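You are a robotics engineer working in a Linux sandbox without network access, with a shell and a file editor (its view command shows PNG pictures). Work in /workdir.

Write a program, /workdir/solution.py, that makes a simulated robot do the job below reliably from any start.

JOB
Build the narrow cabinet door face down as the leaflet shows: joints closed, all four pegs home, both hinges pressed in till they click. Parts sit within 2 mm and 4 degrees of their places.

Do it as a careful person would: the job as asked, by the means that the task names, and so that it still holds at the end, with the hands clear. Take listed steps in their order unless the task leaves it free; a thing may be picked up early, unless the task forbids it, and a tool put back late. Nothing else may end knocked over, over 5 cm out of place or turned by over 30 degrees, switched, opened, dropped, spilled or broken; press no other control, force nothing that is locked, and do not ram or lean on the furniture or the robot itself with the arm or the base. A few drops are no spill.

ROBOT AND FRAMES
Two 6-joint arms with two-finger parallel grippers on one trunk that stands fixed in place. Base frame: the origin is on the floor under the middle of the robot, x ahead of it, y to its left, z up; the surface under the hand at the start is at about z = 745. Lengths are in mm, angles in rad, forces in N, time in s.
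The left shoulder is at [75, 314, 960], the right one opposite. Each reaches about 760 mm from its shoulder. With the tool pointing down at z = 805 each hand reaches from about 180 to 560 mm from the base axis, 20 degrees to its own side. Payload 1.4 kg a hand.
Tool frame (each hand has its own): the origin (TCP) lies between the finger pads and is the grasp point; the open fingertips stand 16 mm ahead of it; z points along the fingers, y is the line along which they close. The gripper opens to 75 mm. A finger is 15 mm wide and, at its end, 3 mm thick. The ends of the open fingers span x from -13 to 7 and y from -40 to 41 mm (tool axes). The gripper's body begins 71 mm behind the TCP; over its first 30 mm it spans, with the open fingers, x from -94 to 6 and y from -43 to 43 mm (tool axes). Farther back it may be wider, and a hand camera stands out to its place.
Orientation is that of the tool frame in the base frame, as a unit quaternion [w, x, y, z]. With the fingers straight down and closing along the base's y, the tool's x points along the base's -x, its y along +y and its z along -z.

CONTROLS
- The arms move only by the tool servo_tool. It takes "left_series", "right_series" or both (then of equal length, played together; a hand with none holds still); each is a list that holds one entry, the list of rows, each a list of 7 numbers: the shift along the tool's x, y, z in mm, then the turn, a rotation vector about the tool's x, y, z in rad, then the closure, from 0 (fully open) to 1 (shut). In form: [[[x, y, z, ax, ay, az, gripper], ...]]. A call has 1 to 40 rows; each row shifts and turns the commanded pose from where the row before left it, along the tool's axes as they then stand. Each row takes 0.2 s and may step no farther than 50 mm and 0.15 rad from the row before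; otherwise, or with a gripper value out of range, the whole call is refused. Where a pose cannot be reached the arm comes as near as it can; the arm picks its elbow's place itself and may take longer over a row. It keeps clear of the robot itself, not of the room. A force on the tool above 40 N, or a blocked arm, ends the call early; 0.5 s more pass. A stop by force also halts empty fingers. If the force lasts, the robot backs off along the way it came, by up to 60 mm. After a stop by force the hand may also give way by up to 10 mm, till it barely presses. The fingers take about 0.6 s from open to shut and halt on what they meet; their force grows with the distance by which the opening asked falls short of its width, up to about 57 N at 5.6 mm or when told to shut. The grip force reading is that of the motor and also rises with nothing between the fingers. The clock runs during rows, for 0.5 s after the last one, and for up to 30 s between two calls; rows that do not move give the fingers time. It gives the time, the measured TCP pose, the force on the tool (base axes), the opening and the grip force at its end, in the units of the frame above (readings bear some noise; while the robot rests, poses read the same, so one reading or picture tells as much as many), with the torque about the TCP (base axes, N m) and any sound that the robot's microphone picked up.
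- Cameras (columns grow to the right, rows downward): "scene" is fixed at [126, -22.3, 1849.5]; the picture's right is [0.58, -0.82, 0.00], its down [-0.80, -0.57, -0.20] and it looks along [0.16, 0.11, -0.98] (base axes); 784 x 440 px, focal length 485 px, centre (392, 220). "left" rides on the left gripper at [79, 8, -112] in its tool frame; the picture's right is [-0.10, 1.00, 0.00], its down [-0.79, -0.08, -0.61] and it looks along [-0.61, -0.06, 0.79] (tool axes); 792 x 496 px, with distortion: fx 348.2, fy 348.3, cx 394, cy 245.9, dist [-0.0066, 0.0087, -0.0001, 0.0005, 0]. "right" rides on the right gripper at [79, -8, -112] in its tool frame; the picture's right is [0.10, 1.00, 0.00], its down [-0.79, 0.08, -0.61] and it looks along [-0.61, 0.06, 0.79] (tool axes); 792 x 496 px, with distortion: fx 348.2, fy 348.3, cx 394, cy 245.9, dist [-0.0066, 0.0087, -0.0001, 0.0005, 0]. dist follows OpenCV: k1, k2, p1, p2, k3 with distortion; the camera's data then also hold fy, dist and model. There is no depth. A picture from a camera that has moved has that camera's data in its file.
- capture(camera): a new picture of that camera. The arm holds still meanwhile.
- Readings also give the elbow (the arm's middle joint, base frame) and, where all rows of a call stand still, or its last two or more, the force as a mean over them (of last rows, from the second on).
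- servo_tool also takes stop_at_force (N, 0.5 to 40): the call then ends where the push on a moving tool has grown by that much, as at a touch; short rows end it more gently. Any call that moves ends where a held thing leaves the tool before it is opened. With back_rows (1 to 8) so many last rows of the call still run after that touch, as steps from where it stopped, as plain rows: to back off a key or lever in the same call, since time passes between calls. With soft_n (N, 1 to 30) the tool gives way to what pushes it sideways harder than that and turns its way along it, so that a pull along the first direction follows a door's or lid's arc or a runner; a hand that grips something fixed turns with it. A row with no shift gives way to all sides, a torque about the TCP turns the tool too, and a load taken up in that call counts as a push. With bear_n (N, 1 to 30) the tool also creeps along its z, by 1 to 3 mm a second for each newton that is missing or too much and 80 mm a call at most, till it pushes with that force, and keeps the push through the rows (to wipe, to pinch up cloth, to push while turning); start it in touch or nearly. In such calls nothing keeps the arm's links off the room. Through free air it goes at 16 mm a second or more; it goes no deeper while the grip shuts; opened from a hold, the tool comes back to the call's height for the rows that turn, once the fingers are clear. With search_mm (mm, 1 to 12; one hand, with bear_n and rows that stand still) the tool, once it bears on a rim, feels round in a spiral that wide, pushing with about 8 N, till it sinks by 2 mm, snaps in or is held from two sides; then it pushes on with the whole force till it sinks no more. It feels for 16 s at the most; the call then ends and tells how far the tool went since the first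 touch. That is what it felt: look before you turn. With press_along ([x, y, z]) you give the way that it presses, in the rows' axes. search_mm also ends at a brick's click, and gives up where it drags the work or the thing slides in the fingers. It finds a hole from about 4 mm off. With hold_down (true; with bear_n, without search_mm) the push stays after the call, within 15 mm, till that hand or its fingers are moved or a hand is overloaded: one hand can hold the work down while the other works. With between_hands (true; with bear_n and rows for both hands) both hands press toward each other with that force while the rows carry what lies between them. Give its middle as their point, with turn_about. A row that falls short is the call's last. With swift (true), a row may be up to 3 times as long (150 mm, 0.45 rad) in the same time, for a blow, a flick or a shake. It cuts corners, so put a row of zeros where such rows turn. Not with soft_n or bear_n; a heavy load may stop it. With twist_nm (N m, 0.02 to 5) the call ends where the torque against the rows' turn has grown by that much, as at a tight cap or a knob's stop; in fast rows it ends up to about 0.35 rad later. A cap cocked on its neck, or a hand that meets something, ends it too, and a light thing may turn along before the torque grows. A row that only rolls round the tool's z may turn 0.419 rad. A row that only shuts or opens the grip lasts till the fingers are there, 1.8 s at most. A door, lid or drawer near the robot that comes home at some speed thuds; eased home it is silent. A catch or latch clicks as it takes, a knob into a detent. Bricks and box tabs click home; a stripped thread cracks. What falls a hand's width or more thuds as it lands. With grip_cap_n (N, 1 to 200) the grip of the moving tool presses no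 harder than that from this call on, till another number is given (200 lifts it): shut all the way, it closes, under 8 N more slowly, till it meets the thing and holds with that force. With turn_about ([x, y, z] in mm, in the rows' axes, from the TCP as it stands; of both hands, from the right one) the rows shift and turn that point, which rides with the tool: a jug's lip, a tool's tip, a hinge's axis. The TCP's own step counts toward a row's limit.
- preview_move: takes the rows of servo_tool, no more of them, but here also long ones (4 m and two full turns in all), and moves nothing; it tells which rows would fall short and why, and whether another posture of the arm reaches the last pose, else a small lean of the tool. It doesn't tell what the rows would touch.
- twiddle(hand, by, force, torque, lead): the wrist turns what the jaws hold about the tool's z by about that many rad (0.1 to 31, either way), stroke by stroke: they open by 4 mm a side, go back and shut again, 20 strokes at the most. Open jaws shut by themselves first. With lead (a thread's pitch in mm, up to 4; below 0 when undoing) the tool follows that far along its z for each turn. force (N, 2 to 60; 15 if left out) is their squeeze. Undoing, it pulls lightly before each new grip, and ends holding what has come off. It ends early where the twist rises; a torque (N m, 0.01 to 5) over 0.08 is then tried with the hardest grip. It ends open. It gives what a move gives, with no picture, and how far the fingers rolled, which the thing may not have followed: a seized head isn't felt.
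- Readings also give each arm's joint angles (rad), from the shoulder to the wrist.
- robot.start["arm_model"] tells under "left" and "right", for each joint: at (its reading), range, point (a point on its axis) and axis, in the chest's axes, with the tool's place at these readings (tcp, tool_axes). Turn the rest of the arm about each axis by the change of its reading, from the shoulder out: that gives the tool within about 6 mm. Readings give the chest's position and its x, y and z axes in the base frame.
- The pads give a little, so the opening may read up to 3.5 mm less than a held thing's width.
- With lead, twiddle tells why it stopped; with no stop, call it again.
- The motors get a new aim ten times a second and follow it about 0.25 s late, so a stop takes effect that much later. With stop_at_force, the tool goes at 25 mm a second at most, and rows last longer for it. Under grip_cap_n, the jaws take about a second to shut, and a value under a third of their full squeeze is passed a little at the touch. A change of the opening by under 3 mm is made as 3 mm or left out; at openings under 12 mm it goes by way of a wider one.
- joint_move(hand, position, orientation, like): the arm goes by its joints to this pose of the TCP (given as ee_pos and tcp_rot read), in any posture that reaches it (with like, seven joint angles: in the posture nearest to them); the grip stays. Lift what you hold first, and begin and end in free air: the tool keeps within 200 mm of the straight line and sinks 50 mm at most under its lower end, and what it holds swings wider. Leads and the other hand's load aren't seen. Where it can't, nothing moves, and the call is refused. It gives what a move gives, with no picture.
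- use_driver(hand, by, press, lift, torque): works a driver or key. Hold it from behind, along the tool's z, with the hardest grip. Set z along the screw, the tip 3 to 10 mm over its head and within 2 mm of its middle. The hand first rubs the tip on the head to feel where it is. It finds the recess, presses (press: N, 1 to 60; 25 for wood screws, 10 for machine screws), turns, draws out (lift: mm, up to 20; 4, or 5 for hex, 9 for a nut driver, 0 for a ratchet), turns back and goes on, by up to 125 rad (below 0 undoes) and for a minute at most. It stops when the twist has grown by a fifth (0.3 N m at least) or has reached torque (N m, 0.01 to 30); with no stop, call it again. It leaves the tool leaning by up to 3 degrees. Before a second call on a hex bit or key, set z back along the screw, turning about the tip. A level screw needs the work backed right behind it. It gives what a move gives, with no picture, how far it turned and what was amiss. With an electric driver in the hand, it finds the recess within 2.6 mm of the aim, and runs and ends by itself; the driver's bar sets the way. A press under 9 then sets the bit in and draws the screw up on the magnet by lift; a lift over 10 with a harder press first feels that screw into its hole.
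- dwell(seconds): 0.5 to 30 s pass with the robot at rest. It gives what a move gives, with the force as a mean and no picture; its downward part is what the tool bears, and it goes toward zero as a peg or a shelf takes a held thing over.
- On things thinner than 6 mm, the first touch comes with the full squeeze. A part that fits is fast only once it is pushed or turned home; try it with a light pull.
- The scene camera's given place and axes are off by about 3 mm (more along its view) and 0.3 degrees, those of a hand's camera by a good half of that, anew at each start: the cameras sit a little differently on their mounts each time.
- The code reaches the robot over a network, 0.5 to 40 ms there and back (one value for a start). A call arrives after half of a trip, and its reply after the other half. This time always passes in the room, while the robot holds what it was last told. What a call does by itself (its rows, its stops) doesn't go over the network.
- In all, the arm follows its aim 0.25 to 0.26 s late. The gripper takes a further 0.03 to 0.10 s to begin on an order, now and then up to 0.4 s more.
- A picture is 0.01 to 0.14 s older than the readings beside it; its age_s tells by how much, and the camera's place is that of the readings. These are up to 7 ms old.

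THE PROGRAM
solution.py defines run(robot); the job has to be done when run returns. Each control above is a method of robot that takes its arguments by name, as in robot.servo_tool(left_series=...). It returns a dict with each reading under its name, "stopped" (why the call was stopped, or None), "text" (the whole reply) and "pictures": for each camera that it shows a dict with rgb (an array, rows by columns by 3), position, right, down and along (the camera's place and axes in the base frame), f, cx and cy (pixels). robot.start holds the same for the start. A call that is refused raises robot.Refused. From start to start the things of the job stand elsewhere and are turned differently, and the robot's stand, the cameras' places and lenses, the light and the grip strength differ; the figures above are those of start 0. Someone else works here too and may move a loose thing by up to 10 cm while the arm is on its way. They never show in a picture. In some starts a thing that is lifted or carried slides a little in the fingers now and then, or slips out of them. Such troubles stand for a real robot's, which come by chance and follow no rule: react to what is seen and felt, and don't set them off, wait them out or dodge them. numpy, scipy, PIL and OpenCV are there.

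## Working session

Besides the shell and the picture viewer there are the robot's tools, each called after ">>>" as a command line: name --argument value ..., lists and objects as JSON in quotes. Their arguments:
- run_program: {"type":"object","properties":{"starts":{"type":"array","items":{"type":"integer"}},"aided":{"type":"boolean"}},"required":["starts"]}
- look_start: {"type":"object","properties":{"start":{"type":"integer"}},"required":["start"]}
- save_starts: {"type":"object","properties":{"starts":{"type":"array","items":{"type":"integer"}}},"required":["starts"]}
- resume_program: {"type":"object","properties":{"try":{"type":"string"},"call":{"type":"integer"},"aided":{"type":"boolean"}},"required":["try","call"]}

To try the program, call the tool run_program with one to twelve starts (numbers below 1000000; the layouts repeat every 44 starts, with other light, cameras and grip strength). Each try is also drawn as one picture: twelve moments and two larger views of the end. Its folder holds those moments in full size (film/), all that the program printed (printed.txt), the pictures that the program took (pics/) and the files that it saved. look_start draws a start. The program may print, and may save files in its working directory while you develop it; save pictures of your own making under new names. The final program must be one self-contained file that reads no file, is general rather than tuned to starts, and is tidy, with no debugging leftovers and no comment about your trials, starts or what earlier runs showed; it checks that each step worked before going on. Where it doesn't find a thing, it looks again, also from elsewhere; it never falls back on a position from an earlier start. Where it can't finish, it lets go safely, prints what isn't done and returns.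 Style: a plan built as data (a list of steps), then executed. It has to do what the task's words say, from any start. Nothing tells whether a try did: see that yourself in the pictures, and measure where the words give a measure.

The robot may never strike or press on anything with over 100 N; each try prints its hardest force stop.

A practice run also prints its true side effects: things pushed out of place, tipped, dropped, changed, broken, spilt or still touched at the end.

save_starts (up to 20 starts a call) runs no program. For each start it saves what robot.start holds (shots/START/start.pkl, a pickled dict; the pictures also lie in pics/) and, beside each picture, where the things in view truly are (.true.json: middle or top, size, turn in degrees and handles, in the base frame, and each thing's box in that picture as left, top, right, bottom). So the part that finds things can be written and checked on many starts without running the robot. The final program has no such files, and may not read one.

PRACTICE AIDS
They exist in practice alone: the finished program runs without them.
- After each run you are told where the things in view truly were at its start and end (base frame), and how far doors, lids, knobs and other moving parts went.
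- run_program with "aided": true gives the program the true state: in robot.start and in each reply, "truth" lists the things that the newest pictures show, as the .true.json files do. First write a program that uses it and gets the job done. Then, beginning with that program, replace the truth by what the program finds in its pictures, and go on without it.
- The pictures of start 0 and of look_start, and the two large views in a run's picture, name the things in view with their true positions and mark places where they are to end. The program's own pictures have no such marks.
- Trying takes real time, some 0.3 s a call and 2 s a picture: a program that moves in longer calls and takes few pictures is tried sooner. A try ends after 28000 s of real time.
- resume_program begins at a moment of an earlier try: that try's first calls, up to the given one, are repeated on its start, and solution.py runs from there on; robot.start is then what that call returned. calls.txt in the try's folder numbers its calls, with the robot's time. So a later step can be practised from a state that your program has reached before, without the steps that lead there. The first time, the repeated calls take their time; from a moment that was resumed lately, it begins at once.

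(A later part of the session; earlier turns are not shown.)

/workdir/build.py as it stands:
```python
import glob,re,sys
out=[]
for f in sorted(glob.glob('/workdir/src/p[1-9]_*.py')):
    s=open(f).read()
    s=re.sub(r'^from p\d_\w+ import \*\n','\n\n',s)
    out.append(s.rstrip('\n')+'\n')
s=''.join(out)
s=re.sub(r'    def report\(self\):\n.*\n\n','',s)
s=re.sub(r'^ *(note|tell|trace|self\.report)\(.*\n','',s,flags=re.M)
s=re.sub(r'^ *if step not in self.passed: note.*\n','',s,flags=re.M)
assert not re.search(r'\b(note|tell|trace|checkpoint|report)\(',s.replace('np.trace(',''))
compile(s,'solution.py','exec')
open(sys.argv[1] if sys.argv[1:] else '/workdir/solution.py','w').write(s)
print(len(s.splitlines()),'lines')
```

```bash
cd /workdir; cat src/p4_chart.py; cat off.py pg.py show.py; cat stub.py
```

```text
from p3_vision import *
# ---------------------------------------------------------------- where the arms and the things truly are

OFFSETS, WANDER, PLAY, FLEX, SAG, BASE, FLANGE = (slice(6 * k, 6 * k + 6) for k in range(7))
ARM_SIGMA = np.r_[0.02, 0.04, 0.04, 0.05, 0.04, 0.04,
                  0.0007, 0.001, 0.001, 0.0015, 0.0015, 0.0015,
                  [0.003] * 6,
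                  0.04, 0.01, 0.02, 0.015, 0.03, 0.03,
                  0.01, 0.02, 0.02, 0.02, 0.01, 0.005,
                  5, 5, 7, 0.015, 0.015, 0.003,
                  2.5, 2.5, 2.5, 0.015, 0.015, 0.02]
AT_EASE = np.zeros((2, 6))
FIT_NOISE = variances(0.12, 0.12, 0.2, 0.002, 0.002, 0.001)


class Chart:
    """A Kalman filter over the errors of both arms and the places of the things that their cameras see."""

    def __init__(self, start):
        self.mount = {hand: sight_mount(start, hand) for hand in SIDE}
        self.errors = {hand: np.zeros(len(ARM_SIGMA)) for hand in SIDE}
        for errors in self.errors.values():
            errors[PLAY], errors[FLEX] = (-0.003, -0.001, -0.001, -0.001, -0.002, -0.001), (-0.14, -0.026, -0.06, -0.04, -0.11, -0.04)
        self.slots = {hand: np.arange(len(ARM_SIGMA)) + k * len(ARM_SIGMA) for k, hand in enumerate(SIDE)}
        self.P = np.diag(np.tile(ARM_SIGMA, 2) ** 2)
        self.things = []

    def ends(self, hand):
        """The corrections at the arm's foot and at its tool."""
        x, shoulder = self.errors[hand], at(60, 300 * SIDE[hand], 960)
        return nudge(shoulder, x[BASE]) @ inv(shoulder), nudge(np.eye(4), x[FLANGE])

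    def frames(self, hand, q, effort=AT_EASE):
        """The true tool and joints, and the joints' loads, at the readings q; effort is each joint's last way and its strain."""
        x, load = self.errors[hand], loads(hand, q)
        true = q + x[OFFSETS] + x[WANDER] + x[PLAY] * effort[0] + x[FLEX] * effort[1] + x[SAG] * load
        foot, flange = self.ends(hand)
        return foot @ forward(hand, true) @ flange, true, load

    def tool(self, hand, q, effort=AT_EASE):
        return self.frames(hand, q, effort)[0]

    def rough_joints(self, hand, T):
        """The readings, but for the sag, at which the tool truly is at T, which may be a stack of poses."""
        foot, flange = self.ends(hand)
        return inverse(hand, inv(foot) @ T @ inv(flange)) - self.errors[hand][OFFSETS] - self.errors[hand][WANDER]

    def joints(self, hand, T):
        """The joint readings at which the tool truly is at T, or None."""
        q = rough = self.rough_joints(hand, T)
        if np.isnan(q).any():
            return None
        for _ in range(2):
            q = rough - self.errors[hand][SAG] * loads(hand, q)
        return q

    def sensitivity(self, hand, q, effort, point):
        """How a point that rides with the camera moves with each error of the arm."""
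        tool, true, load = self.frames(hand, q, effort)
        J = jacobian(hand, true, (point - tool[:3, 3]) @ forward(hand, true)[:3, :3])

        def rigid(origin, R):
            return np.hstack([np.vstack([R, np.zeros((3, 3))]), levers([origin] * 3, R.T, point)])

        return np.hstack([J, J, J * effort[0], J * effort[1], J * load, rigid(links(hand, q)[0], np.eye(3)),
                          rigid(tool, tool[:3, :3])])

    def travelled(self, hand, distance):
        """The part of the error that belongs to a posture fades as the arm leaves it."""
        kept, index = np.exp(-distance / 0.8 - min(0.12, 20 * distance)), self.slots[hand][WANDER]
        self.errors[hand][WANDER] *= kept
        self.P[index] *= kept
        self.P[:, index] *= kept
        self.P[index, index] += (1 - kept ** 2) * ARM_SIGMA[WANDER] ** 2

    def doubt(self, hand):
        index = self.slots[hand][WANDER]
        self.P[index, index] += (2 * ARM_SIGMA[WANDER]) ** 2

    def put(self, thing, T, spread):
        """Forgets what was known of the thing's place."""
        if thing not in self.things:
            self.things.append(thing)
            self.slots[thing] = len(self.P) + np.arange(6)
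            self.P = np.pad(self.P, (0, 6))
        index = self.slots[thing]
        thing.T = T
        self.P[index] = self.P[:, index] = 0
        self.P[np.ix_(index, index)] = spread

    def tie(self, thing, other, spread, offset=np.eye(4)):
        """Puts the thing at an offset from the other one, as uncertain as that and by spread more."""
        self.put(thing, other.T @ offset, spread)
        copy = np.eye(len(self.P))
        copy[np.ix_(self.slots[thing], self.slots[other])] = carried(other.T, thing.T)
        self.P = copy @ self.P @ copy.T

    def loosen(self, thing, spread):
        self.P[np.ix_(self.slots[thing], self.slots[thing])] += spread

    def jolt(self, things, spread):
        """Allows for the things having moved as one, about the first of them."""
        G = np.zeros((len(self.P), 6))
        for thing in things:
            G[self.slots[thing]] = carried(things[0].T, thing.T)
        self.P += G @ spread @ G.T

    def relation(self, view, thing):
        J = np.zeros((6, len(self.P)))
        J[:, self.slots[view.arm]] = -self.sensitivity(view.arm, view.q, view.effort, thing.T[:3, 3])
        J[:, self.slots[thing]] = np.eye(6)
        return J

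    def spread(self, view, thing):
        """The covariance of the thing's place as seen from this view's camera."""
        J = self.relation(view, thing)
        return J @ self.P @ J.T + FIT_NOISE

    def aim(self, view):
        view.tool = self.tool(view.arm, view.q, view.effort)
        view.camera = view.tool @ self.mount[view.arm]

    def surprise(self, view, thing, fit):
        """How many standard deviations the fit lies from what was expected."""
        S = self.spread(view, thing)
        shift = S @ np.linalg.solve(fit.info @ S + np.eye(6), fit.info @ gap(thing.T, fit.T) + fit.pull)
        return np.sqrt(shift @ np.linalg.solve(S, shift))

    def update(self, view, thing, fit):
        seen, done = inv(view.camera) @ fit.T, np.zeros(len(self.P))
        for _ in range(3):
            J = self.relation(view, thing)
            gain = self.P @ J.T @ np.linalg.inv(fit.info @ (J @ self.P @ J.T + FIT_NOISE) + np.eye(6))
            step = gain @ (fit.info @ (gap(thing.T, view.camera @ seen) + J @ done) + fit.pull) - done
            done += step
            for hand in SIDE:
                self.errors[hand] += step[self.slots[hand]]
            for other in self.things:
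                other.T = nudge(other.T, step[self.slots[other]])
            self.aim(view)
        self.P -= gain @ fit.info @ J @ self.P
        self.P = (self.P + self.P.T) / 2
from devrun import *
import devrun
class Dummy:
    start={}; Refused=Exception
def ck(path): return begin(Dummy(),'/workdir/runs/'+path+'.ckpt')[0]
def at_call(run,ck_,n):
    """state of a run at a picture, roughly: chart from the checkpoint, places from the shot"""
    J=ck(run+'/'+ck_); L=pickle.load(open(f'/workdir/runs/{run}/log.pkl','rb'))
    s=max((s for s in L['shots'] if s['n']<=n and s['things']),key=lambda s:s['n']); r=[r for k,_,r in L['log'] if k<=s['n']][-1]
    for a in J.arms: a.reply=r; a.q=read_joints(r,a.hand); a.aim=a.q+a.leads(a.q)[0]; a.load=None
    left=[t for t in J.things+[J.bench] if t.known]
    for name,T,sc,h in s['things']:
        t=next((t for t in left if t.name==name),None)
        if t is None: continue
        left.remove(t); t.T=T
        if h: a=J.arms[s['arm']=='left']; a.load=t; a.hold=inv(s['tool'])@T; a.width=a.opening
    return J,s
"""notes after the drop of a kind, with the true places"""
import sys,re
from off import *
run,kind,a,b=sys.argv[1],sys.argv[2],int(sys.argv[3]),int(sys.argv[4])
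L=pickle.load(open(f'runs/{run}/log.pkl','rb')); rows=[]
for l in open(f'runs/{run}/notes.txt'):
    m=re.match(r'\[(\d+)\]',l)
    if m and a<=int(m.group(1))<=b and not any(k in l for k in('shove','ckpt','TRUTH','STEP',' find ',' door ',' over ','stooped','turn over')): rows.append((int(m.group(1)),l.strip()[:150]))
seen={}; 
for s in L['shots']:
    if not a<=s['n']<=b: continue
    B=[T for n,T,_,_ in s['things'] if n=='bored stile']; tb=[t for z in L['shots'] if z['n']<=s['n'] for t in z['truth'] or [] if 'bored' in t['name']][-1]
    tr=[(tuple(int(v) for v in apply(inv(truth_pose(tb)),t['centre']).round()),int(t['tilt']),int(t['yaw']+90)) for t in s['truth'] or [] if kind in t['name'] and not(kind=='peg' and abs(t['centre'][2]-775)<1 and t['tilt']<3)]
    est=[(tuple(int(v) for v in apply(inv(B[0])@T,(PEG if kind=='peg' else HINGE).middle*(kind in('peg','hinge'))).round()),int(tilt_of(T)/DEG),sc and round(float(sc),2)) for n,T,sc,h in s['things'] if kind in n and not(kind=='peg' and abs(abs(apply(inv(B[0]),T[:3,3])[1])-124)<2 and tilt_of(T)<.1)] if B else []
    if tr or est: rows.append((s['n']-.5,f"   {s['n']} true {tr} est {est}"))
for _,l in sorted(rows,key=lambda r:r[0]): print(l.replace(', ',','))
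"""show.py run n1 n2 ... [-s scale] [-c cols] [-k crop] [-p plain]: overlays of logged views"""
import sys,pickle,argparse
sys.path.insert(0,'/workdir/src')
from p9_job import *
from dev import draw,mont
SH={'bored stile':BORED_STILE,'plain stile':PLAIN_STILE,'panel':PANEL,'rail':RAIL,'hinge':HINGE,'peg':PEG,'bench':BENCH}
def shots(run): return pickle.load(open(f'/workdir/runs/{run}/log.pkl','rb'))['shots']
def view_of(s):
    p=dict(s['pic']); p['rgb']=cv2.imdecode(p['rgb'],1) if p['rgb'].ndim<3 else p['rgb']
    v=View(p,s['opening']); v.camera,v.tool,v.arm,v.q,v.effort=s['camera'],s['tool'],s['arm'],s['q'],s.get('effort'); v.seen={}; v.load=[]; return v
if __name__=='__main__':
    a=argparse.ArgumentParser();a.add_argument('run');a.add_argument('n',nargs='*',type=int);a.add_argument('-c',type=int,default=2);a.add_argument('-s',type=float,default=1);a.add_argument('-k');a.add_argument('-p',action='store_true');a.add_argument('-l',nargs=2,type=int)
    a=a.parse_args(); S=shots(a.run)
    if not a.n:
        for s in S:
            if not a.l or a.l[0]<=s['n']<=a.l[1]: print(s['n'],s['arm'][0],' '.join('%s%s:%s'%('*'*h,n[:3],'%.2f'%sc if sc else '-') for n,T,sc,h in s['things'] if sc or h))
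    else:
        ims=[]
        for n in a.n:
            s=min(S,key=lambda s:abs(s['n']-n)); v=view_of(s)
            im=draw(v,[] if a.p else [(SH[nm],T,(255,200,0) if h else (0,255,0) if sc else (0,0,255)) for nm,T,sc,h in s['things'] if nm!='bench' or sc],a.s,[int(x) for x in a.k.split(',')] if a.k else None)
            cv2.putText(im,str(s['n']),(3,16),0,0.6,(0,255,255),2); ims.append(im)
        mont(ims,'/workdir/v/a.png',min(a.c,len(ims)))
import sys; sys.path.insert(0,'/workdir')
from devrun import *
import cfg
def run(robot):
    J,tap=begin(robot,cfg.CKPT)
    try:
        if cfg.CKPT: J.survey=None; del J.survey; type(J).survey=lambda s: None; J.tries.clear()
        if hasattr(cfg,'setup'): cfg.setup(J)
        left=J.execute([s for k,s in enumerate(PLAN) if k in cfg.STEPS])
        note('END',[s.name for s in left],'time',tap.time,'cpu',time.process_time())
    except BaseException: note(traceback.format_exc())
    finally: end()
```

```bash
cd /workdir; cp cfg.py old/cfg_drop.py; printf 'CKPT=None; STEPS=range(12)\n' > cfg.py; python3 build.py; wc solution.py; python3 -c "import solution; print(len(solution.PLAN))"; grep -n "note(\|tell(\|checkpoint\|report" solution.py | head
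```

```text
2324 lines
  2324  14856 118320 solution.py
12
```

>>> run_program --starts '[200,201,202,203,204,205,206,207,208,209,210,211]'

```text
start 200: the program ran to its end; ended at 1423 s after 854 calls; force stops 0; side effects: none; picture: runs/043_start200/film.png
truly, at the start (base frame, mm): bored stile middle [500.0, 96.0, 763.0], turned -90.0 degrees; plain stile middle [395.0, 461.0, 763.0], turned 0.0 degrees; door rail middle [295.0, -12.0, 763.0], turned -177.0 degrees; door rail middle [271.0, -200.0, 763.0], turned 131.0 degrees; raised door panel middle [455.0, -189.0, 760.0], turned -90.0 degrees; walnut peg middle [450.0, 376.0, 772.0], turned -90.0 degrees; walnut peg middle [450.0, 331.0, 772.0], turned -90.0 degrees; walnut peg middle [500.0, 376.0, 772.0], turned -90.0 degrees; walnut peg middle [500.0, 331.0, 772.0], turned -90.0 degrees; press-in hinge middle [267.0, 381.0, 766.0], turned 146.0 degrees; press-in hinge middle [370.0, 354.0, 790.0], turned -90.0 degrees; door layout board middle [488.0, 96.0, 756.0], turned -90.0 degrees; cabinet door leaflet middle [651.0, 96.0, 887.0], turned -90.0 degrees
truly, at the end (base frame, mm): bored stile middle [505.0, 93.0, 763.0], turned -90.0 degrees; plain stile middle [405.0, 93.0, 763.0], turned 90.0 degrees; door rail middle [454.0, 216.0, 763.0], turned -90.0 degrees; door rail middle [456.0, -32.0, 763.0], turned 90.0 degrees; raised door panel middle [456.0, 94.0, 760.0], turned -90.0 degrees; walnut peg middle [416.0, 217.0, 775.0], turned -104.0 degrees; walnut peg middle [493.0, 217.0, 775.0], turned -90.0 degrees; walnut peg middle [494.0, -31.0, 775.0], turned -165.0 degrees; walnut peg middle [417.0, -31.0, 775.0], turned -90.0 degrees; press-in hinge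 middle [508.0, 31.0, 798.0], turned -90.0 degrees; press-in hinge middle [508.0, 155.0, 798.0], turned -89.0 degrees; folded orange t-shirt middle [404.0, -481.0, 774.0], turned -89.0 degrees; folded orange t-shirt middle [413.0, -478.0, 754.0], turned -91.0 degrees; door layout board middle [488.0, 96.0, 756.0], turned -90.0 degrees
Setback: the left arm was stopped: stopped in row 23 (left hand): the held thing left the tool; the commanded pose is now the measured one
Setback: the right arm was stopped: stopped in row 19 (right hand): the held thing left the tool; the commanded pose is now the measured one
Setback: the plain stile is not where it was
Setback: the hinge is not safe in the hand
Setback: the hinge is not safe in the hand
The door is built.

start 201: the program ran to its end; ended at 1922 s after 796 calls; force stops 0; side effects: dr hinge0 on the floor; picture: runs/043_start201/film.png
truly, at the start (base frame, mm): bored stile middle [601.0, 96.0, 763.0], turned -90.0 degrees; plain stile middle [496.0, 461.0, 763.0], turned 0.0 degrees; door rail middle [382.0, -84.0, 763.0], turned -170.0 degrees; door rail middle [368.0, -236.0, 763.0], turned -171.0 degrees; raised door panel middle [555.0, -189.0, 760.0], turned -90.0 degrees; walnut peg middle [551.0, 376.0, 772.0], turned -90.0 degrees; walnut peg middle [551.0, 331.0, 772.0], turned -90.0 degrees; walnut peg middle [601.0, 376.0, 772.0], turned -90.0 degrees; press-in hinge middle [391.0, 394.0, 766.0], turned -179.0 degrees; press-in hinge middle [491.0, 389.0, 766.0], turned 20.0 degrees; door layout board middle [588.0, 96.0, 756.0], turned -90.0 degrees
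truly, at the end (base frame, mm): bored stile middle [606.0, 96.0, 763.0], turned -90.0 degrees; plain stile middle [506.0, 97.0, 763.0], turned 90.0 degrees; door rail middle [556.0, 221.0, 763.0], turned -90.0 degrees; door rail middle [556.0, -28.0, 763.0], turned 90.0 degrees; raised door panel middle [557.0, 94.0, 760.0], turned -90.0 degrees; walnut peg middle [518.0, -27.0, 775.0], turned -120.0 degrees; walnut peg middle [595.0, 220.0, 775.0], turned -105.0 degrees; walnut peg middle [519.0, 221.0, 775.0], turned -120.0 degrees; press-in hinge middle [491.0, 389.0, 766.0], turned 20.0 degrees; folded orange t-shirt middle [504.0, -481.0, 774.0], turned -89.0 degrees; folded orange t-shirt middle [512.0, -478.0, 754.0], turned -91.0 degrees
Setback: the right arm was stopped: stopped in row 7 (right hand): the held thing left the tool; the commanded pose is now the measured one
Setback: the hinge is not reached by the fingers
Setback: the left arm was stopped: stopped in row 31 (left hand): the held thing left the tool; the commanded pose is now the measured one
Setback: the hinge is lost
Setback: the hinge is lost
Setback: the hinge is lost
Not done: left hinge, right hinge, panel centred

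start 202: the program ran to its end; ended at 980 s after 583 calls; force stops 0; side effects: none; picture: runs/043_start202/film.png
truly, at the start (base frame, mm): bored stile middle [556.0, 3.0, 763.0], turned -90.0 degrees; plain stile middle [453.0, 368.0, 763.0], turned 0.0 degrees; door rail middle [339.0, -183.0, 763.0], turned -116.0 degrees; door rail middle [365.0, -331.0, 763.0], turned 90.0 degrees; raised door panel middle [510.0, -282.0, 760.0], turned -90.0 degrees; walnut peg middle [507.0, 283.0, 772.0], turned -90.0 degrees; walnut peg middle [507.0, 238.0, 772.0], turned -90.0 degrees; walnut peg middle [557.0, 283.0, 772.0], turned -90.0 degrees; walnut peg middle [557.0, 238.0, 772.0], turned -90.0 degrees; press-in hinge middle [292.0, 259.0, 765.0], turned -48.0 degrees; press-in hinge middle [427.0, 262.0, 790.0], turned -90.0 degrees; door layout board middle [544.0, 3.0, 756.0], turned -90.0 degrees; cabinet door leaflet middle [707.0, 2.0, 887.0], turned -90.0 degrees
truly, at the end (base frame, mm): bored stile middle [563.0, 2.0, 763.0], turned -90.0 degrees; plain stile middle [447.0, 2.0, 763.0], turned 93.0 degrees; door rail middle [513.0, 125.0, 763.0], turned -90.0 degrees; raised door panel middle [514.0, 2.0, 760.0], turned -90.0 degrees; walnut peg middle [508.0, 283.0, 772.0], turned -90.0 degrees; walnut peg middle [508.0, 238.0, 772.0], turned -90.0 degrees; walnut peg middle [558.0, 283.0, 772.0], turned -90.0 degrees; walnut peg middle [558.0, 238.0, 772.0], turned -90.0 degrees; press-in hinge middle [291.0, 259.0, 764.0], turned -51.0 degrees; press-in hinge middle [428.0, 262.0, 790.0], turned -90.0 degrees; folded orange t-shirt middle [454.0, -581.0, 774.0], turned -89.0 degrees; folded orange t-shirt middle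 [462.0, -578.0, 754.0], turned -91.0 degrees
Setback: the panel is not where it was
Not done: plain stile, far left peg, far right peg, near right peg, near left peg, left hinge, right hinge, panel centred

start 203: the program ran to its end; ended at 1154 s after 711 calls; force stops 0; side effects: none; picture: runs/043_start203/film.png
truly, at the start (base frame, mm): bored stile middle [500.0, -54.0, 763.0], turned -90.0 degrees; plain stile middle [396.0, 311.0, 763.0], turned 0.0 degrees; door rail middle [287.0, -264.0, 763.0], turned -52.0 degrees; door rail middle [286.0, -123.0, 763.0], turned -111.0 degrees; raised door panel middle [455.0, -339.0, 760.0], turned -90.0 degrees; walnut peg middle [451.0, 226.0, 772.0], turned -90.0 degrees; walnut peg middle [451.0, 181.0, 772.0], turned -90.0 degrees; walnut peg middle [501.0, 226.0, 772.0], turned -90.0 degrees; walnut peg middle [501.0, 181.0, 772.0], turned -90.0 degrees; press-in hinge middle [290.0, 204.0, 790.0], turned -90.0 degrees; press-in hinge middle [370.0, 204.0, 790.0], turned -90.0 degrees; door layout board middle [488.0, -54.0, 756.0], turned -90.0 degrees; cabinet door leaflet middle [651.0, -54.0, 887.0], turned -90.0 degrees
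truly, at the end (base frame, mm): bored stile middle [505.0, -51.0, 763.0], turned -90.0 degrees; plain stile middle [405.0, -50.0, 763.0], turned 90.0 degrees; door rail middle [454.0, -175.0, 763.0], turned 89.0 degrees; door rail middle [456.0, 73.0, 763.0], turned -91.0 degrees; raised door panel middle [457.0, -51.0, 760.0], turned 90.0 degrees; walnut peg middle [416.0, -175.0, 775.0], turned -120.0 degrees; walnut peg middle [418.0, 74.0, 775.0], turned -150.0 degrees; walnut peg middle [494.0, 73.0, 775.0], turned -58.0 degrees; press-in hinge middle [508.0, -113.0, 798.0], turned -90.0 degrees; press-in hinge middle [509.0, 11.0, 798.0], turned -90.0 degrees; folded orange t-shirt middle [404.0, -631.0, 774.0], turned -89.0 degrees; folded orange t-shirt middle [412.0, -628.0, 754.0], turned -91.0 degrees; door layout board middle [488.0, -54.0, 756.0], turned -90.0 degrees
The door is built.

start 204: the program ran to its end; ended at 1272 s after 780 calls; force stops 0; side effects: none; picture: runs/043_start204/film.png
truly, at the start (base frame, mm): bored stile middle [501.0, 146.0, 763.0], turned -90.0 degrees; plain stile middle [424.0, 540.0, 763.0], turned 16.0 degrees; door rail middle [255.0, -97.0, 763.0], turned -168.0 degrees; door rail middle [284.0, 35.0, 763.0], turned 24.0 degrees; raised door panel middle [455.0, -139.0, 760.0], turned -90.0 degrees; walnut peg middle [451.0, 426.0, 772.0], turned -90.0 degrees; walnut peg middle [451.0, 381.0, 772.0], turned -90.0 degrees; walnut peg middle [501.0, 426.0, 772.0], turned -90.0 degrees; walnut peg middle [501.0, 381.0, 772.0], turned -90.0 degrees; press-in hinge middle [264.0, 419.0, 766.0], turned 130.0 degrees; press-in hinge middle [387.0, 399.0, 766.0], turned -21.0 degrees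; door layout board middle [488.0, 146.0, 756.0], turned -90.0 degrees; cabinet door leaflet middle [651.0, 146.0, 887.0], turned -90.0 degrees
truly, at the end (base frame, mm): bored stile middle [506.0, 148.0, 763.0], turned -90.0 degrees; plain stile middle [405.0, 148.0, 763.0], turned 90.0 degrees; door rail middle [456.0, 24.0, 763.0], turned 90.0 degrees; door rail middle [456.0, 272.0, 763.0], turned -90.0 degrees; raised door panel middle [456.0, 149.0, 760.0], turned -91.0 degrees; walnut peg middle [417.0, 24.0, 775.0], turned -122.0 degrees; walnut peg middle [494.0, 272.0, 775.0], turned -90.0 degrees; walnut peg middle [494.0, 24.0, 775.0], turned -169.0 degrees; walnut peg middle [418.0, 272.0, 775.0], turned -102.0 degrees; press-in hinge middle [509.0, 86.0, 798.0], turned -90.0 degrees; press-in hinge middle [509.0, 210.0, 798.0], turned -90.0 degrees; folded orange t-shirt middle [404.0, -431.0, 774.0], turned -89.0 degrees; folded orange t-shirt middle [413.0, -428.0, 754.0], turned -91.0 degrees; door layout board middle [489.0, 146.0, 756.0], turned -90.0 degrees
Setback: the panel is not where it was
The door is built.

start 205: the program ran to its end; ended at 1309 s after 793 calls; force stops 0; side effects: none; picture: runs/043_start205/film.png
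truly, at the start (base frame, mm): bored stile middle [560.0, 99.0, 763.0], turned -90.0 degrees; plain stile middle [457.0, 464.0, 763.0], turned 0.0 degrees; door rail middle [352.0, -98.0, 763.0], turned 129.0 degrees; door rail middle [356.0, -221.0, 763.0], turned -121.0 degrees; raised door panel middle [513.0, -186.0, 760.0], turned -90.0 degrees; walnut peg middle [512.0, 379.0, 772.0], turned -90.0 degrees; walnut peg middle [511.0, 334.0, 772.0], turned -90.0 degrees; walnut peg middle [562.0, 379.0, 772.0], turned -90.0 degrees; walnut peg middle [561.0, 334.0, 772.0], turned -90.0 degrees; press-in hinge middle [351.0, 358.0, 790.0], turned -90.0 degrees; press-in hinge middle [411.0, 385.0, 766.0], turned -148.0 degrees; door layout board middle [547.0, 99.0, 756.0], turned -90.0 degrees
truly, at the end (base frame, mm): bored stile middle [565.0, 90.0, 763.0], turned -91.0 degrees; plain stile middle [465.0, 91.0, 763.0], turned 90.0 degrees; door rail middle [516.0, 214.0, 763.0], turned -90.0 degrees; door rail middle [514.0, -34.0, 763.0], turned 90.0 degrees; raised door panel middle [514.0, 90.0, 760.0], turned 89.0 degrees; walnut peg middle [554.0, 214.0, 775.0], turned -170.0 degrees; walnut peg middle [476.0, -34.0, 775.0], turned -89.0 degrees; walnut peg middle [478.0, 215.0, 775.0], turned -105.0 degrees; press-in hinge middle [569.0, 152.0, 798.0], turned -91.0 degrees; press-in hinge middle [568.0, 28.0, 798.0], turned -91.0 degrees; folded orange t-shirt middle [454.0, -481.0, 774.0], turned -89.0 degrees; folded orange t-shirt middle [462.0, -478.0, 754.0], turned -91.0 degrees
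Setback: the left arm was stopped: stopped in row 7 (left hand): the held thing left the tool; the commanded pose is now the measured one
The door is built.

start 206: the program ran to its end; ended at 1223 s after 753 calls; force stops 0; side effects: none; picture: runs/043_start206/film.png
truly, at the start (base frame, mm): bored stile middle [451.0, 146.0, 763.0], turned -90.0 degrees; plain stile middle [346.0, 511.0, 763.0], turned 0.0 degrees; door rail middle [235.0, 47.0, 763.0], turned -112.0 degrees; door rail middle [246.0, -197.0, 763.0], turned 98.0 degrees; raised door panel middle [405.0, -139.0, 760.0], turned -90.0 degrees; walnut peg middle [401.0, 426.0, 772.0], turned -90.0 degrees; walnut peg middle [401.0, 381.0, 772.0], turned -90.0 degrees; walnut peg middle [451.0, 426.0, 772.0], turned -90.0 degrees; walnut peg middle [451.0, 381.0, 772.0], turned -90.0 degrees; press-in hinge middle [240.0, 404.0, 790.0], turned -90.0 degrees; press-in hinge middle [334.0, 446.0, 766.0], turned -175.0 degrees; door layout board middle [438.0, 146.0, 756.0], turned -90.0 degrees; cabinet door leaflet middle [601.0, 146.0, 887.0], turned -90.0 degrees
truly, at the end (base frame, mm): bored stile middle [456.0, 144.0, 763.0], turned -90.0 degrees; plain stile middle [355.0, 144.0, 763.0], turned 90.0 degrees; door rail middle [406.0, 269.0, 763.0], turned -90.0 degrees; door rail middle [406.0, 21.0, 763.0], turned 90.0 degrees; raised door panel middle [406.0, 145.0, 760.0], turned -90.0 degrees; walnut peg middle [367.0, 20.0, 775.0], turned -121.0 degrees; walnut peg middle [444.0, 268.0, 775.0], turned -90.0 degrees; walnut peg middle [444.0, 20.0, 775.0], turned -135.0 degrees; walnut peg middle [368.0, 269.0, 775.0], turned 166.0 degrees; press-in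 hinge middle [459.0, 206.0, 798.0], turned -90.0 degrees; press-in hinge middle [459.0, 82.0, 798.0], turned -90.0 degrees; folded orange t-shirt middle [354.0, -431.0, 774.0], turned -89.0 degrees; folded orange t-shirt middle [363.0, -428.0, 754.0], turned -91.0 degrees; door layout board middle [438.0, 146.0, 756.0], turned -90.0 degrees; cabinet door leaflet middle [602.0, 146.0, 887.0], turned -90.0 degrees
The door is built.

start 207: the program ran to its end; ended at 1351 s after 786 calls; force stops 0; side effects: none; picture: runs/043_start207/film.png
truly, at the start (base frame, mm): bored stile middle [501.0, 46.0, 763.0], turned -90.0 degrees; plain stile middle [396.0, 411.0, 763.0], turned 0.0 degrees; door rail middle [271.0, -57.0, 763.0], turned 63.0 degrees; door rail middle [306.0, -274.0, 763.0], turned -156.0 degrees; raised door panel middle [455.0, -239.0, 760.0], turned -90.0 degrees; walnut peg middle [451.0, 326.0, 772.0], turned -90.0 degrees; walnut peg middle [451.0, 281.0, 772.0], turned -90.0 degrees; walnut peg middle [501.0, 326.0, 772.0], turned -90.0 degrees; walnut peg middle [501.0, 281.0, 772.0], turned -90.0 degrees; press-in hinge middle [271.0, 335.0, 766.0], turned 99.0 degrees; press-in hinge middle [370.0, 304.0, 790.0], turned -90.0 degrees; door layout board middle [488.0, 46.0, 756.0], turned -90.0 degrees; cabinet door leaflet middle [651.0, 46.0, 887.0], turned -90.0 degrees
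truly, at the end (base frame, mm): bored stile middle [506.0, 49.0, 763.0], turned -90.0 degrees; plain stile middle [405.0, 49.0, 763.0], turned 90.0 degrees; door rail middle [456.0, 173.0, 763.0], turned -90.0 degrees; door rail middle [455.0, -75.0, 763.0], turned 90.0 degrees; raised door panel middle [457.0, 49.0, 760.0], turned -90.0 degrees; walnut peg middle [418.0, 173.0, 775.0], turned 75.0 degrees; walnut peg middle [494.0, 173.0, 775.0], turned -92.0 degrees; walnut peg middle [493.0, -76.0, 775.0], turned -169.0 degrees; walnut peg middle [416.0, -75.0, 775.0], turned -89.0 degrees; press-in hinge middle [508.0, -13.0, 798.0], turned -90.0 degrees; press-in hinge middle [509.0, 111.0, 798.0], turned -90.0 degrees; folded orange t-shirt middle [404.0, -531.0, 774.0], turned -89.0 degrees; folded orange t-shirt middle [412.0, -528.0, 754.0], turned -91.0 degrees; door layout board middle [489.0, 46.0, 756.0], turned -90.0 degrees
Setback: the rail is not where it was
The door is built.

start 208: the program ran to its end; ended at 1090 s after 655 calls; force stops 0; side effects: none; picture: runs/043_start208/film.png
truly, at the start (base frame, mm): bored stile middle [501.0, 96.0, 763.0], turned -90.0 degrees; plain stile middle [515.0, 482.0, 763.0], turned 175.0 degrees; door rail middle [272.0, -89.0, 763.0], turned 59.0 degrees; door rail middle [310.0, -239.0, 763.0], turned 90.0 degrees; raised door panel middle [455.0, -189.0, 760.0], turned -90.0 degrees; walnut peg middle [451.0, 376.0, 772.0], turned -90.0 degrees; walnut peg middle [451.0, 331.0, 772.0], turned -90.0 degrees; walnut peg middle [501.0, 376.0, 772.0], turned -90.0 degrees; walnut peg middle [501.0, 331.0, 772.0], turned -90.0 degrees; press-in hinge middle [286.0, 393.0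, 766.0], turned 14.0 degrees; press-in hinge middle [370.0, 354.0, 790.0], turned -90.0 degrees; door layout board middle [488.0, 96.0, 756.0], turned -90.0 degrees; cabinet door leaflet middle [651.0, 96.0, 887.0], turned -90.0 degrees
truly, at the end (base frame, mm): bored stile middle [506.0, 100.0, 763.0], turned -90.0 degrees; plain stile middle [405.0, 100.0, 763.0], turned 90.0 degrees; door rail middle [455.0, 224.0, 763.0], turned -90.0 degrees; door rail middle [456.0, -24.0, 763.0], turned 90.0 degrees; raised door panel middle [456.0, 99.0, 760.0], turned -90.0 degrees; walnut peg middle [493.0, 224.0, 775.0], turned 58.0 degrees; walnut peg middle [417.0, 224.0, 775.0], turned 105.0 degrees; walnut peg middle [417.0, -24.0, 775.0], turned -179.0 degrees; walnut peg middle [494.0, -24.0, 775.0], turned -75.0 degrees; press-in hinge middle [509.0, 38.0, 798.0], turned -90.0 degrees; press-in hinge middle [509.0, 162.0, 798.0], turned -89.0 degrees; folded orange t-shirt middle [404.0, -481.0, 774.0], turned -89.0 degrees; folded orange t-shirt middle [412.0, -478.0, 754.0], turned -91.0 degrees; door layout board middle [488.0, 96.0, 756.0], turned -90.0 degrees
The door is built.

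start 209: the program ran to its end; ended at 1140 s after 694 calls; force stops 0; side effects: none; picture: runs/043_start209/film.png
truly, at the start (base frame, mm): bored stile middle [551.0, 46.0, 763.0], turned -90.0 degrees; plain stile middle [446.0, 411.0, 763.0], turned 0.0 degrees; door rail middle [352.0, -118.0, 763.0], turned 81.0 degrees; door rail middle [344.0, -269.0, 763.0], turned -64.0 degrees; raised door panel middle [505.0, -239.0, 760.0], turned -90.0 degrees; walnut peg middle [501.0, 326.0, 772.0], turned -90.0 degrees; walnut peg middle [501.0, 281.0, 772.0], turned -90.0 degrees; walnut peg middle [551.0, 326.0, 772.0], turned -90.0 degrees; walnut peg middle [551.0, 281.0, 772.0], turned -90.0 degrees; press-in hinge middle [366.0, 312.0, 769.0], turned 86.0 degrees; press-in hinge middle [420.0, 304.0, 790.0], turned -91.0 degrees; door layout board middle [538.0, 46.0, 756.0], turned -90.0 degrees
truly, at the end (base frame, mm): bored stile middle [554.0, 43.0, 763.0], turned -90.0 degrees; plain stile middle [454.0, 42.0, 763.0], turned 90.0 degrees; door rail middle [504.0, 167.0, 763.0], turned -90.0 degrees; door rail middle [504.0, -81.0, 763.0], turned 90.0 degrees; raised door panel middle [506.0, 42.0, 760.0], turned -90.0 degrees; walnut peg middle [542.0, 167.0, 775.0], turned -168.0 degrees; walnut peg middle [466.0, 167.0, 775.0], turned -103.0 degrees; walnut peg middle [542.0, -81.0, 775.0], turned -169.0 degrees; walnut peg middle [466.0, -82.0, 775.0], turned -79.0 degrees; press-in hinge middle [557.0, -19.0, 798.0], turned -90.0 degrees; press-in hinge middle [557.0, 105.0, 798.0], turned -90.0 degrees; folded orange t-shirt middle [454.0, -531.0, 774.0], turned -89.0 degrees; folded orange t-shirt middle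 [462.0, -528.0, 754.0], turned -91.0 degrees
The door is built.

start 210: the program ran to its end; ended at 1246 s after 710 calls; force stops 0; side effects: none; picture: runs/043_start210/film.png
truly, at the start (base frame, mm): bored stile middle [559.0, 151.0, 763.0], turned -89.0 degrees; plain stile middle [448.0, 514.0, 763.0], turned 1.0 degrees; door rail middle [341.0, -46.0, 763.0], turned 72.0 degrees; door rail middle [363.0, -185.0, 763.0], turned 163.0 degrees; raised door panel middle [519.0, -135.0, 760.0], turned -89.0 degrees; walnut peg middle [505.0, 430.0, 772.0], turned -89.0 degrees; walnut peg middle [505.0, 385.0, 772.0], turned -89.0 degrees; walnut peg middle [555.0, 431.0, 772.0], turned -89.0 degrees; walnut peg middle [555.0, 386.0, 772.0], turned -89.0 degrees; press-in hinge middle [344.0, 406.0, 790.0], turned -89.0 degrees; press-in hinge middle [424.0, 407.0, 790.0], turned -89.0 degrees; door layout board middle [547.0, 151.0, 756.0], turned -89.0 degrees
truly, at the end (base frame, mm): bored stile middle [565.0, 147.0, 763.0], turned -89.0 degrees; plain stile middle [464.0, 146.0, 763.0], turned 91.0 degrees; door rail middle [513.0, 271.0, 763.0], turned -89.0 degrees; door rail middle [517.0, 23.0, 763.0], turned 91.0 degrees; raised door panel middle [514.0, 147.0, 760.0], turned 91.0 degrees; walnut peg middle [551.0, 271.0, 775.0], turned -148.0 degrees; walnut peg middle [478.0, 22.0, 775.0], turned -149.0 degrees; walnut peg middle [554.0, 23.0, 775.0], turned -167.0 degrees; press-in hinge middle [569.0, 85.0, 798.0], turned -89.0 degrees; press-in hinge middle [567.0, 209.0, 798.0], turned -89.0 degrees; folded orange t-shirt middle [454.0, -431.0, 774.0], turned -89.0 degrees; folded orange t-shirt middle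 [463.0, -428.0, 754.0], turned -91.0 degrees; door layout board middle [547.0, 151.0, 756.0], turned -89.0 degrees
Setback: the rail is not where it was
The door is built.

start 211: the program ran to its end; ended at 1382 s after 825 calls; force stops 0; side effects: none; picture: runs/043_start211/film.png
truly, at the start (base frame, mm): bored stile middle [550.0, -4.0, 763.0], turned -90.0 degrees; plain stile middle [519.0, 373.0, 763.0], turned -13.0 degrees; door rail middle [328.0, -91.0, 763.0], turned 132.0 degrees; door rail middle [360.0, -339.0, 763.0], turned 90.0 degrees; raised door panel middle [505.0, -289.0, 760.0], turned -90.0 degrees; walnut peg middle [501.0, 276.0, 772.0], turned -90.0 degrees; walnut peg middle [501.0, 231.0, 772.0], turned -90.0 degrees; walnut peg middle [551.0, 276.0, 772.0], turned -90.0 degrees; walnut peg middle [551.0, 231.0, 772.0], turned -90.0 degrees; press-in hinge middle [340.0, 254.0, 790.0], turned -90.0 degrees; press-in hinge middle [420.0, 254.0, 790.0], turned -90.0 degrees; door layout board middle [538.0, -4.0, 756.0], turned -90.0 degrees; cabinet door leaflet middle [701.0, -4.0, 887.0], turned -90.0 degrees
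truly, at the end (base frame, mm): bored stile middle [556.0, -11.0, 763.0], turned -90.0 degrees; plain stile middle [456.0, -10.0, 763.0], turned 90.0 degrees; door rail middle [506.0, 114.0, 763.0], turned -90.0 degrees; door rail middle [506.0, -134.0, 763.0], turned 90.0 degrees; raised door panel middle [505.0, -11.0, 760.0], turned 90.0 degrees; walnut peg middle [544.0, 113.0, 775.0], turned -45.0 degrees; walnut peg middle [468.0, 114.0, 775.0], turned -103.0 degrees; walnut peg middle [468.0, -134.0, 775.0], turned -89.0 degrees; press-in hinge middle [559.0, -73.0, 798.0], turned -90.0 degrees; press-in hinge middle [559.0, 51.0, 798.0], turned -90.0 degrees; folded orange t-shirt middle [454.0, -581.0, 774.0], turned -89.0 degrees; folded orange t-shirt middle [462.0, -578.0, 754.0], turned -91.0 degrees
Setback: the left hand has met something
Setback: the left hand has met something
Setback: the left hand has met something
Setback: the left hand has met something
Setback: the hinge is not where it was
Setback: the door is not to be seen against the bench
The door is built.
```

View /workdir/runs/043_start202/film.png

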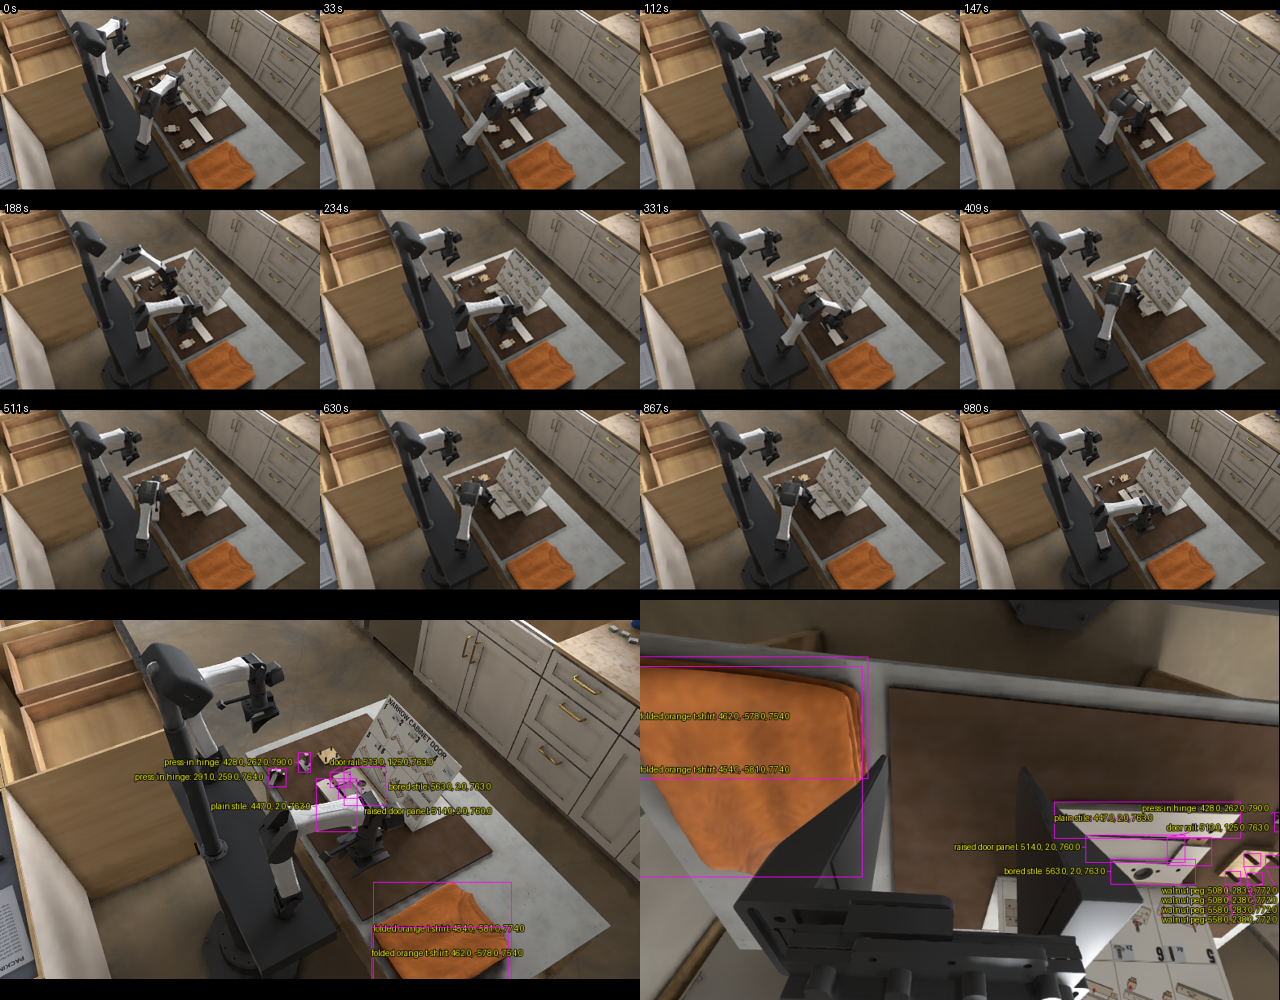

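```bash
cd /workdir; ls runs/043_start202; ls runs/043_start202/pics | wc -l; ls runs/043_start202/pics | tail -20; tail -30 runs/043_start202/calls.txt | cut -c1-200
```

```text
calls.txt
film
film.png
pics
printed.txt
solution.py
210
526_right.json
526_right.png
546_right.json
546_right.png
548_right.json
548_right.png
565_right.json
565_right.png
567_right.json
567_right.png
587_right.json
587_right.png
590_right.json
590_right.png
609_right.json
609_right.png
611_right.json
611_right.png
629_right.json
629_right.png
554 930.7 s servo_tool
555 932.4 s servo_tool
556 934.3 s servo_tool
557 936.4 s servo_tool
558 937.7 s servo_tool
559 939.4 s servo_tool
560 940.1 s joint_move
561 944.1 s servo_tool
562 944.2 s capture
563 948.5 s servo_tool
564 948.5 s capture
565 950.4 s servo_tool
566 951.7 s servo_tool
567 953.0 s servo_tool
568 954.4 s servo_tool
569 955.5 s servo_tool
570 957.2 s servo_tool
571 958.5 s servo_tool
572 960.0 s servo_tool
573 961.8 s servo_tool
574 963.3 s servo_tool
575 964.6 s servo_tool
576 966.6 s servo_tool
577 968.0 s servo_tool
578 969.7 s servo_tool
579 970.4 s joint_move
580 974.4 s servo_tool
581 974.5 s capture
582 979.5 s servo_tool
583 980.2 s joint_move
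```

```bash
cd /workdir; ls runs/043_start202/pics/*.png | sed 's/.*\///' | tr '\n' ' '; python3 - <<'EOF'
import cv2,numpy as np,glob
from dev import mont
fs=sorted(glob.glob('runs/043_start202/pics/*.png'))
ims=[]
for f in [fs[-1],fs[-2],fs[-9],fs[-10]]:
    im=cv2.imread(f); cv2.putText(im,f[-13:],(3,16),0,0.6,(0,255,255),2); ims.append(im)
cv2.imwrite('v/a.png',np.vstack([np.hstack(ims[:2]),np.hstack(ims[2:])]))
EOF
```

```text
000_left.png 000_right.png 000_scene.png 005_right.png 007_right.png 010_right.png 012_right.png 015_right.png 017_right.png 020_right.png 025_left.png 027_left.png 030_left.png 032_left.png 035_left.png 037_left.png 040_left.png 043_left.png 048_right.png 050_right.png 055_left.png 060_right.png 063_right.png 065_right.png 071_right.png 073_right.png 075_right.png 084_right.png 089_left.png 091_left.png 096_left.png 098_left.png 100_left.png 104_left.png 106_left.png 110_left.png 135_left.png 138_left.png 144_right.png 146_right.png 149_right.png 151_right.png 154_right.png 160_right.png 163_right.png 169_right.png 189_right.png 193_right.png 195_right.png 200_right.png 202_right.png 206_right.png 208_right.png 212_right.png 214_right.png 216_right.png 221_right.png 242_right.png 245_right.png 271_right.png 273_right.png 282_right.png 284_right.png 294_right.png 299_left.png 301_left.png 304_left.png 306_left.png 308_left.png 315_left.png 320_right.png 322_right.png 329_right.png 331_right.png 333_right.png 337_right.png 339_right.png 349_right.png 357_right.png 375_right.png 378_right.png 381_right.png 397_right.png 399_right.png 420_right.png 422_right.png 436_right.png 438_right.png 455_right.png 458_right.png 483_right.png 485_right.png 502_right.png 504_right.png 524_right.png 526_right.png 546_right.png 548_right.png 565_right.png 567_right.png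 587_right.png 590_right.png 609_right.png 611_right.png 629_right.png 
```

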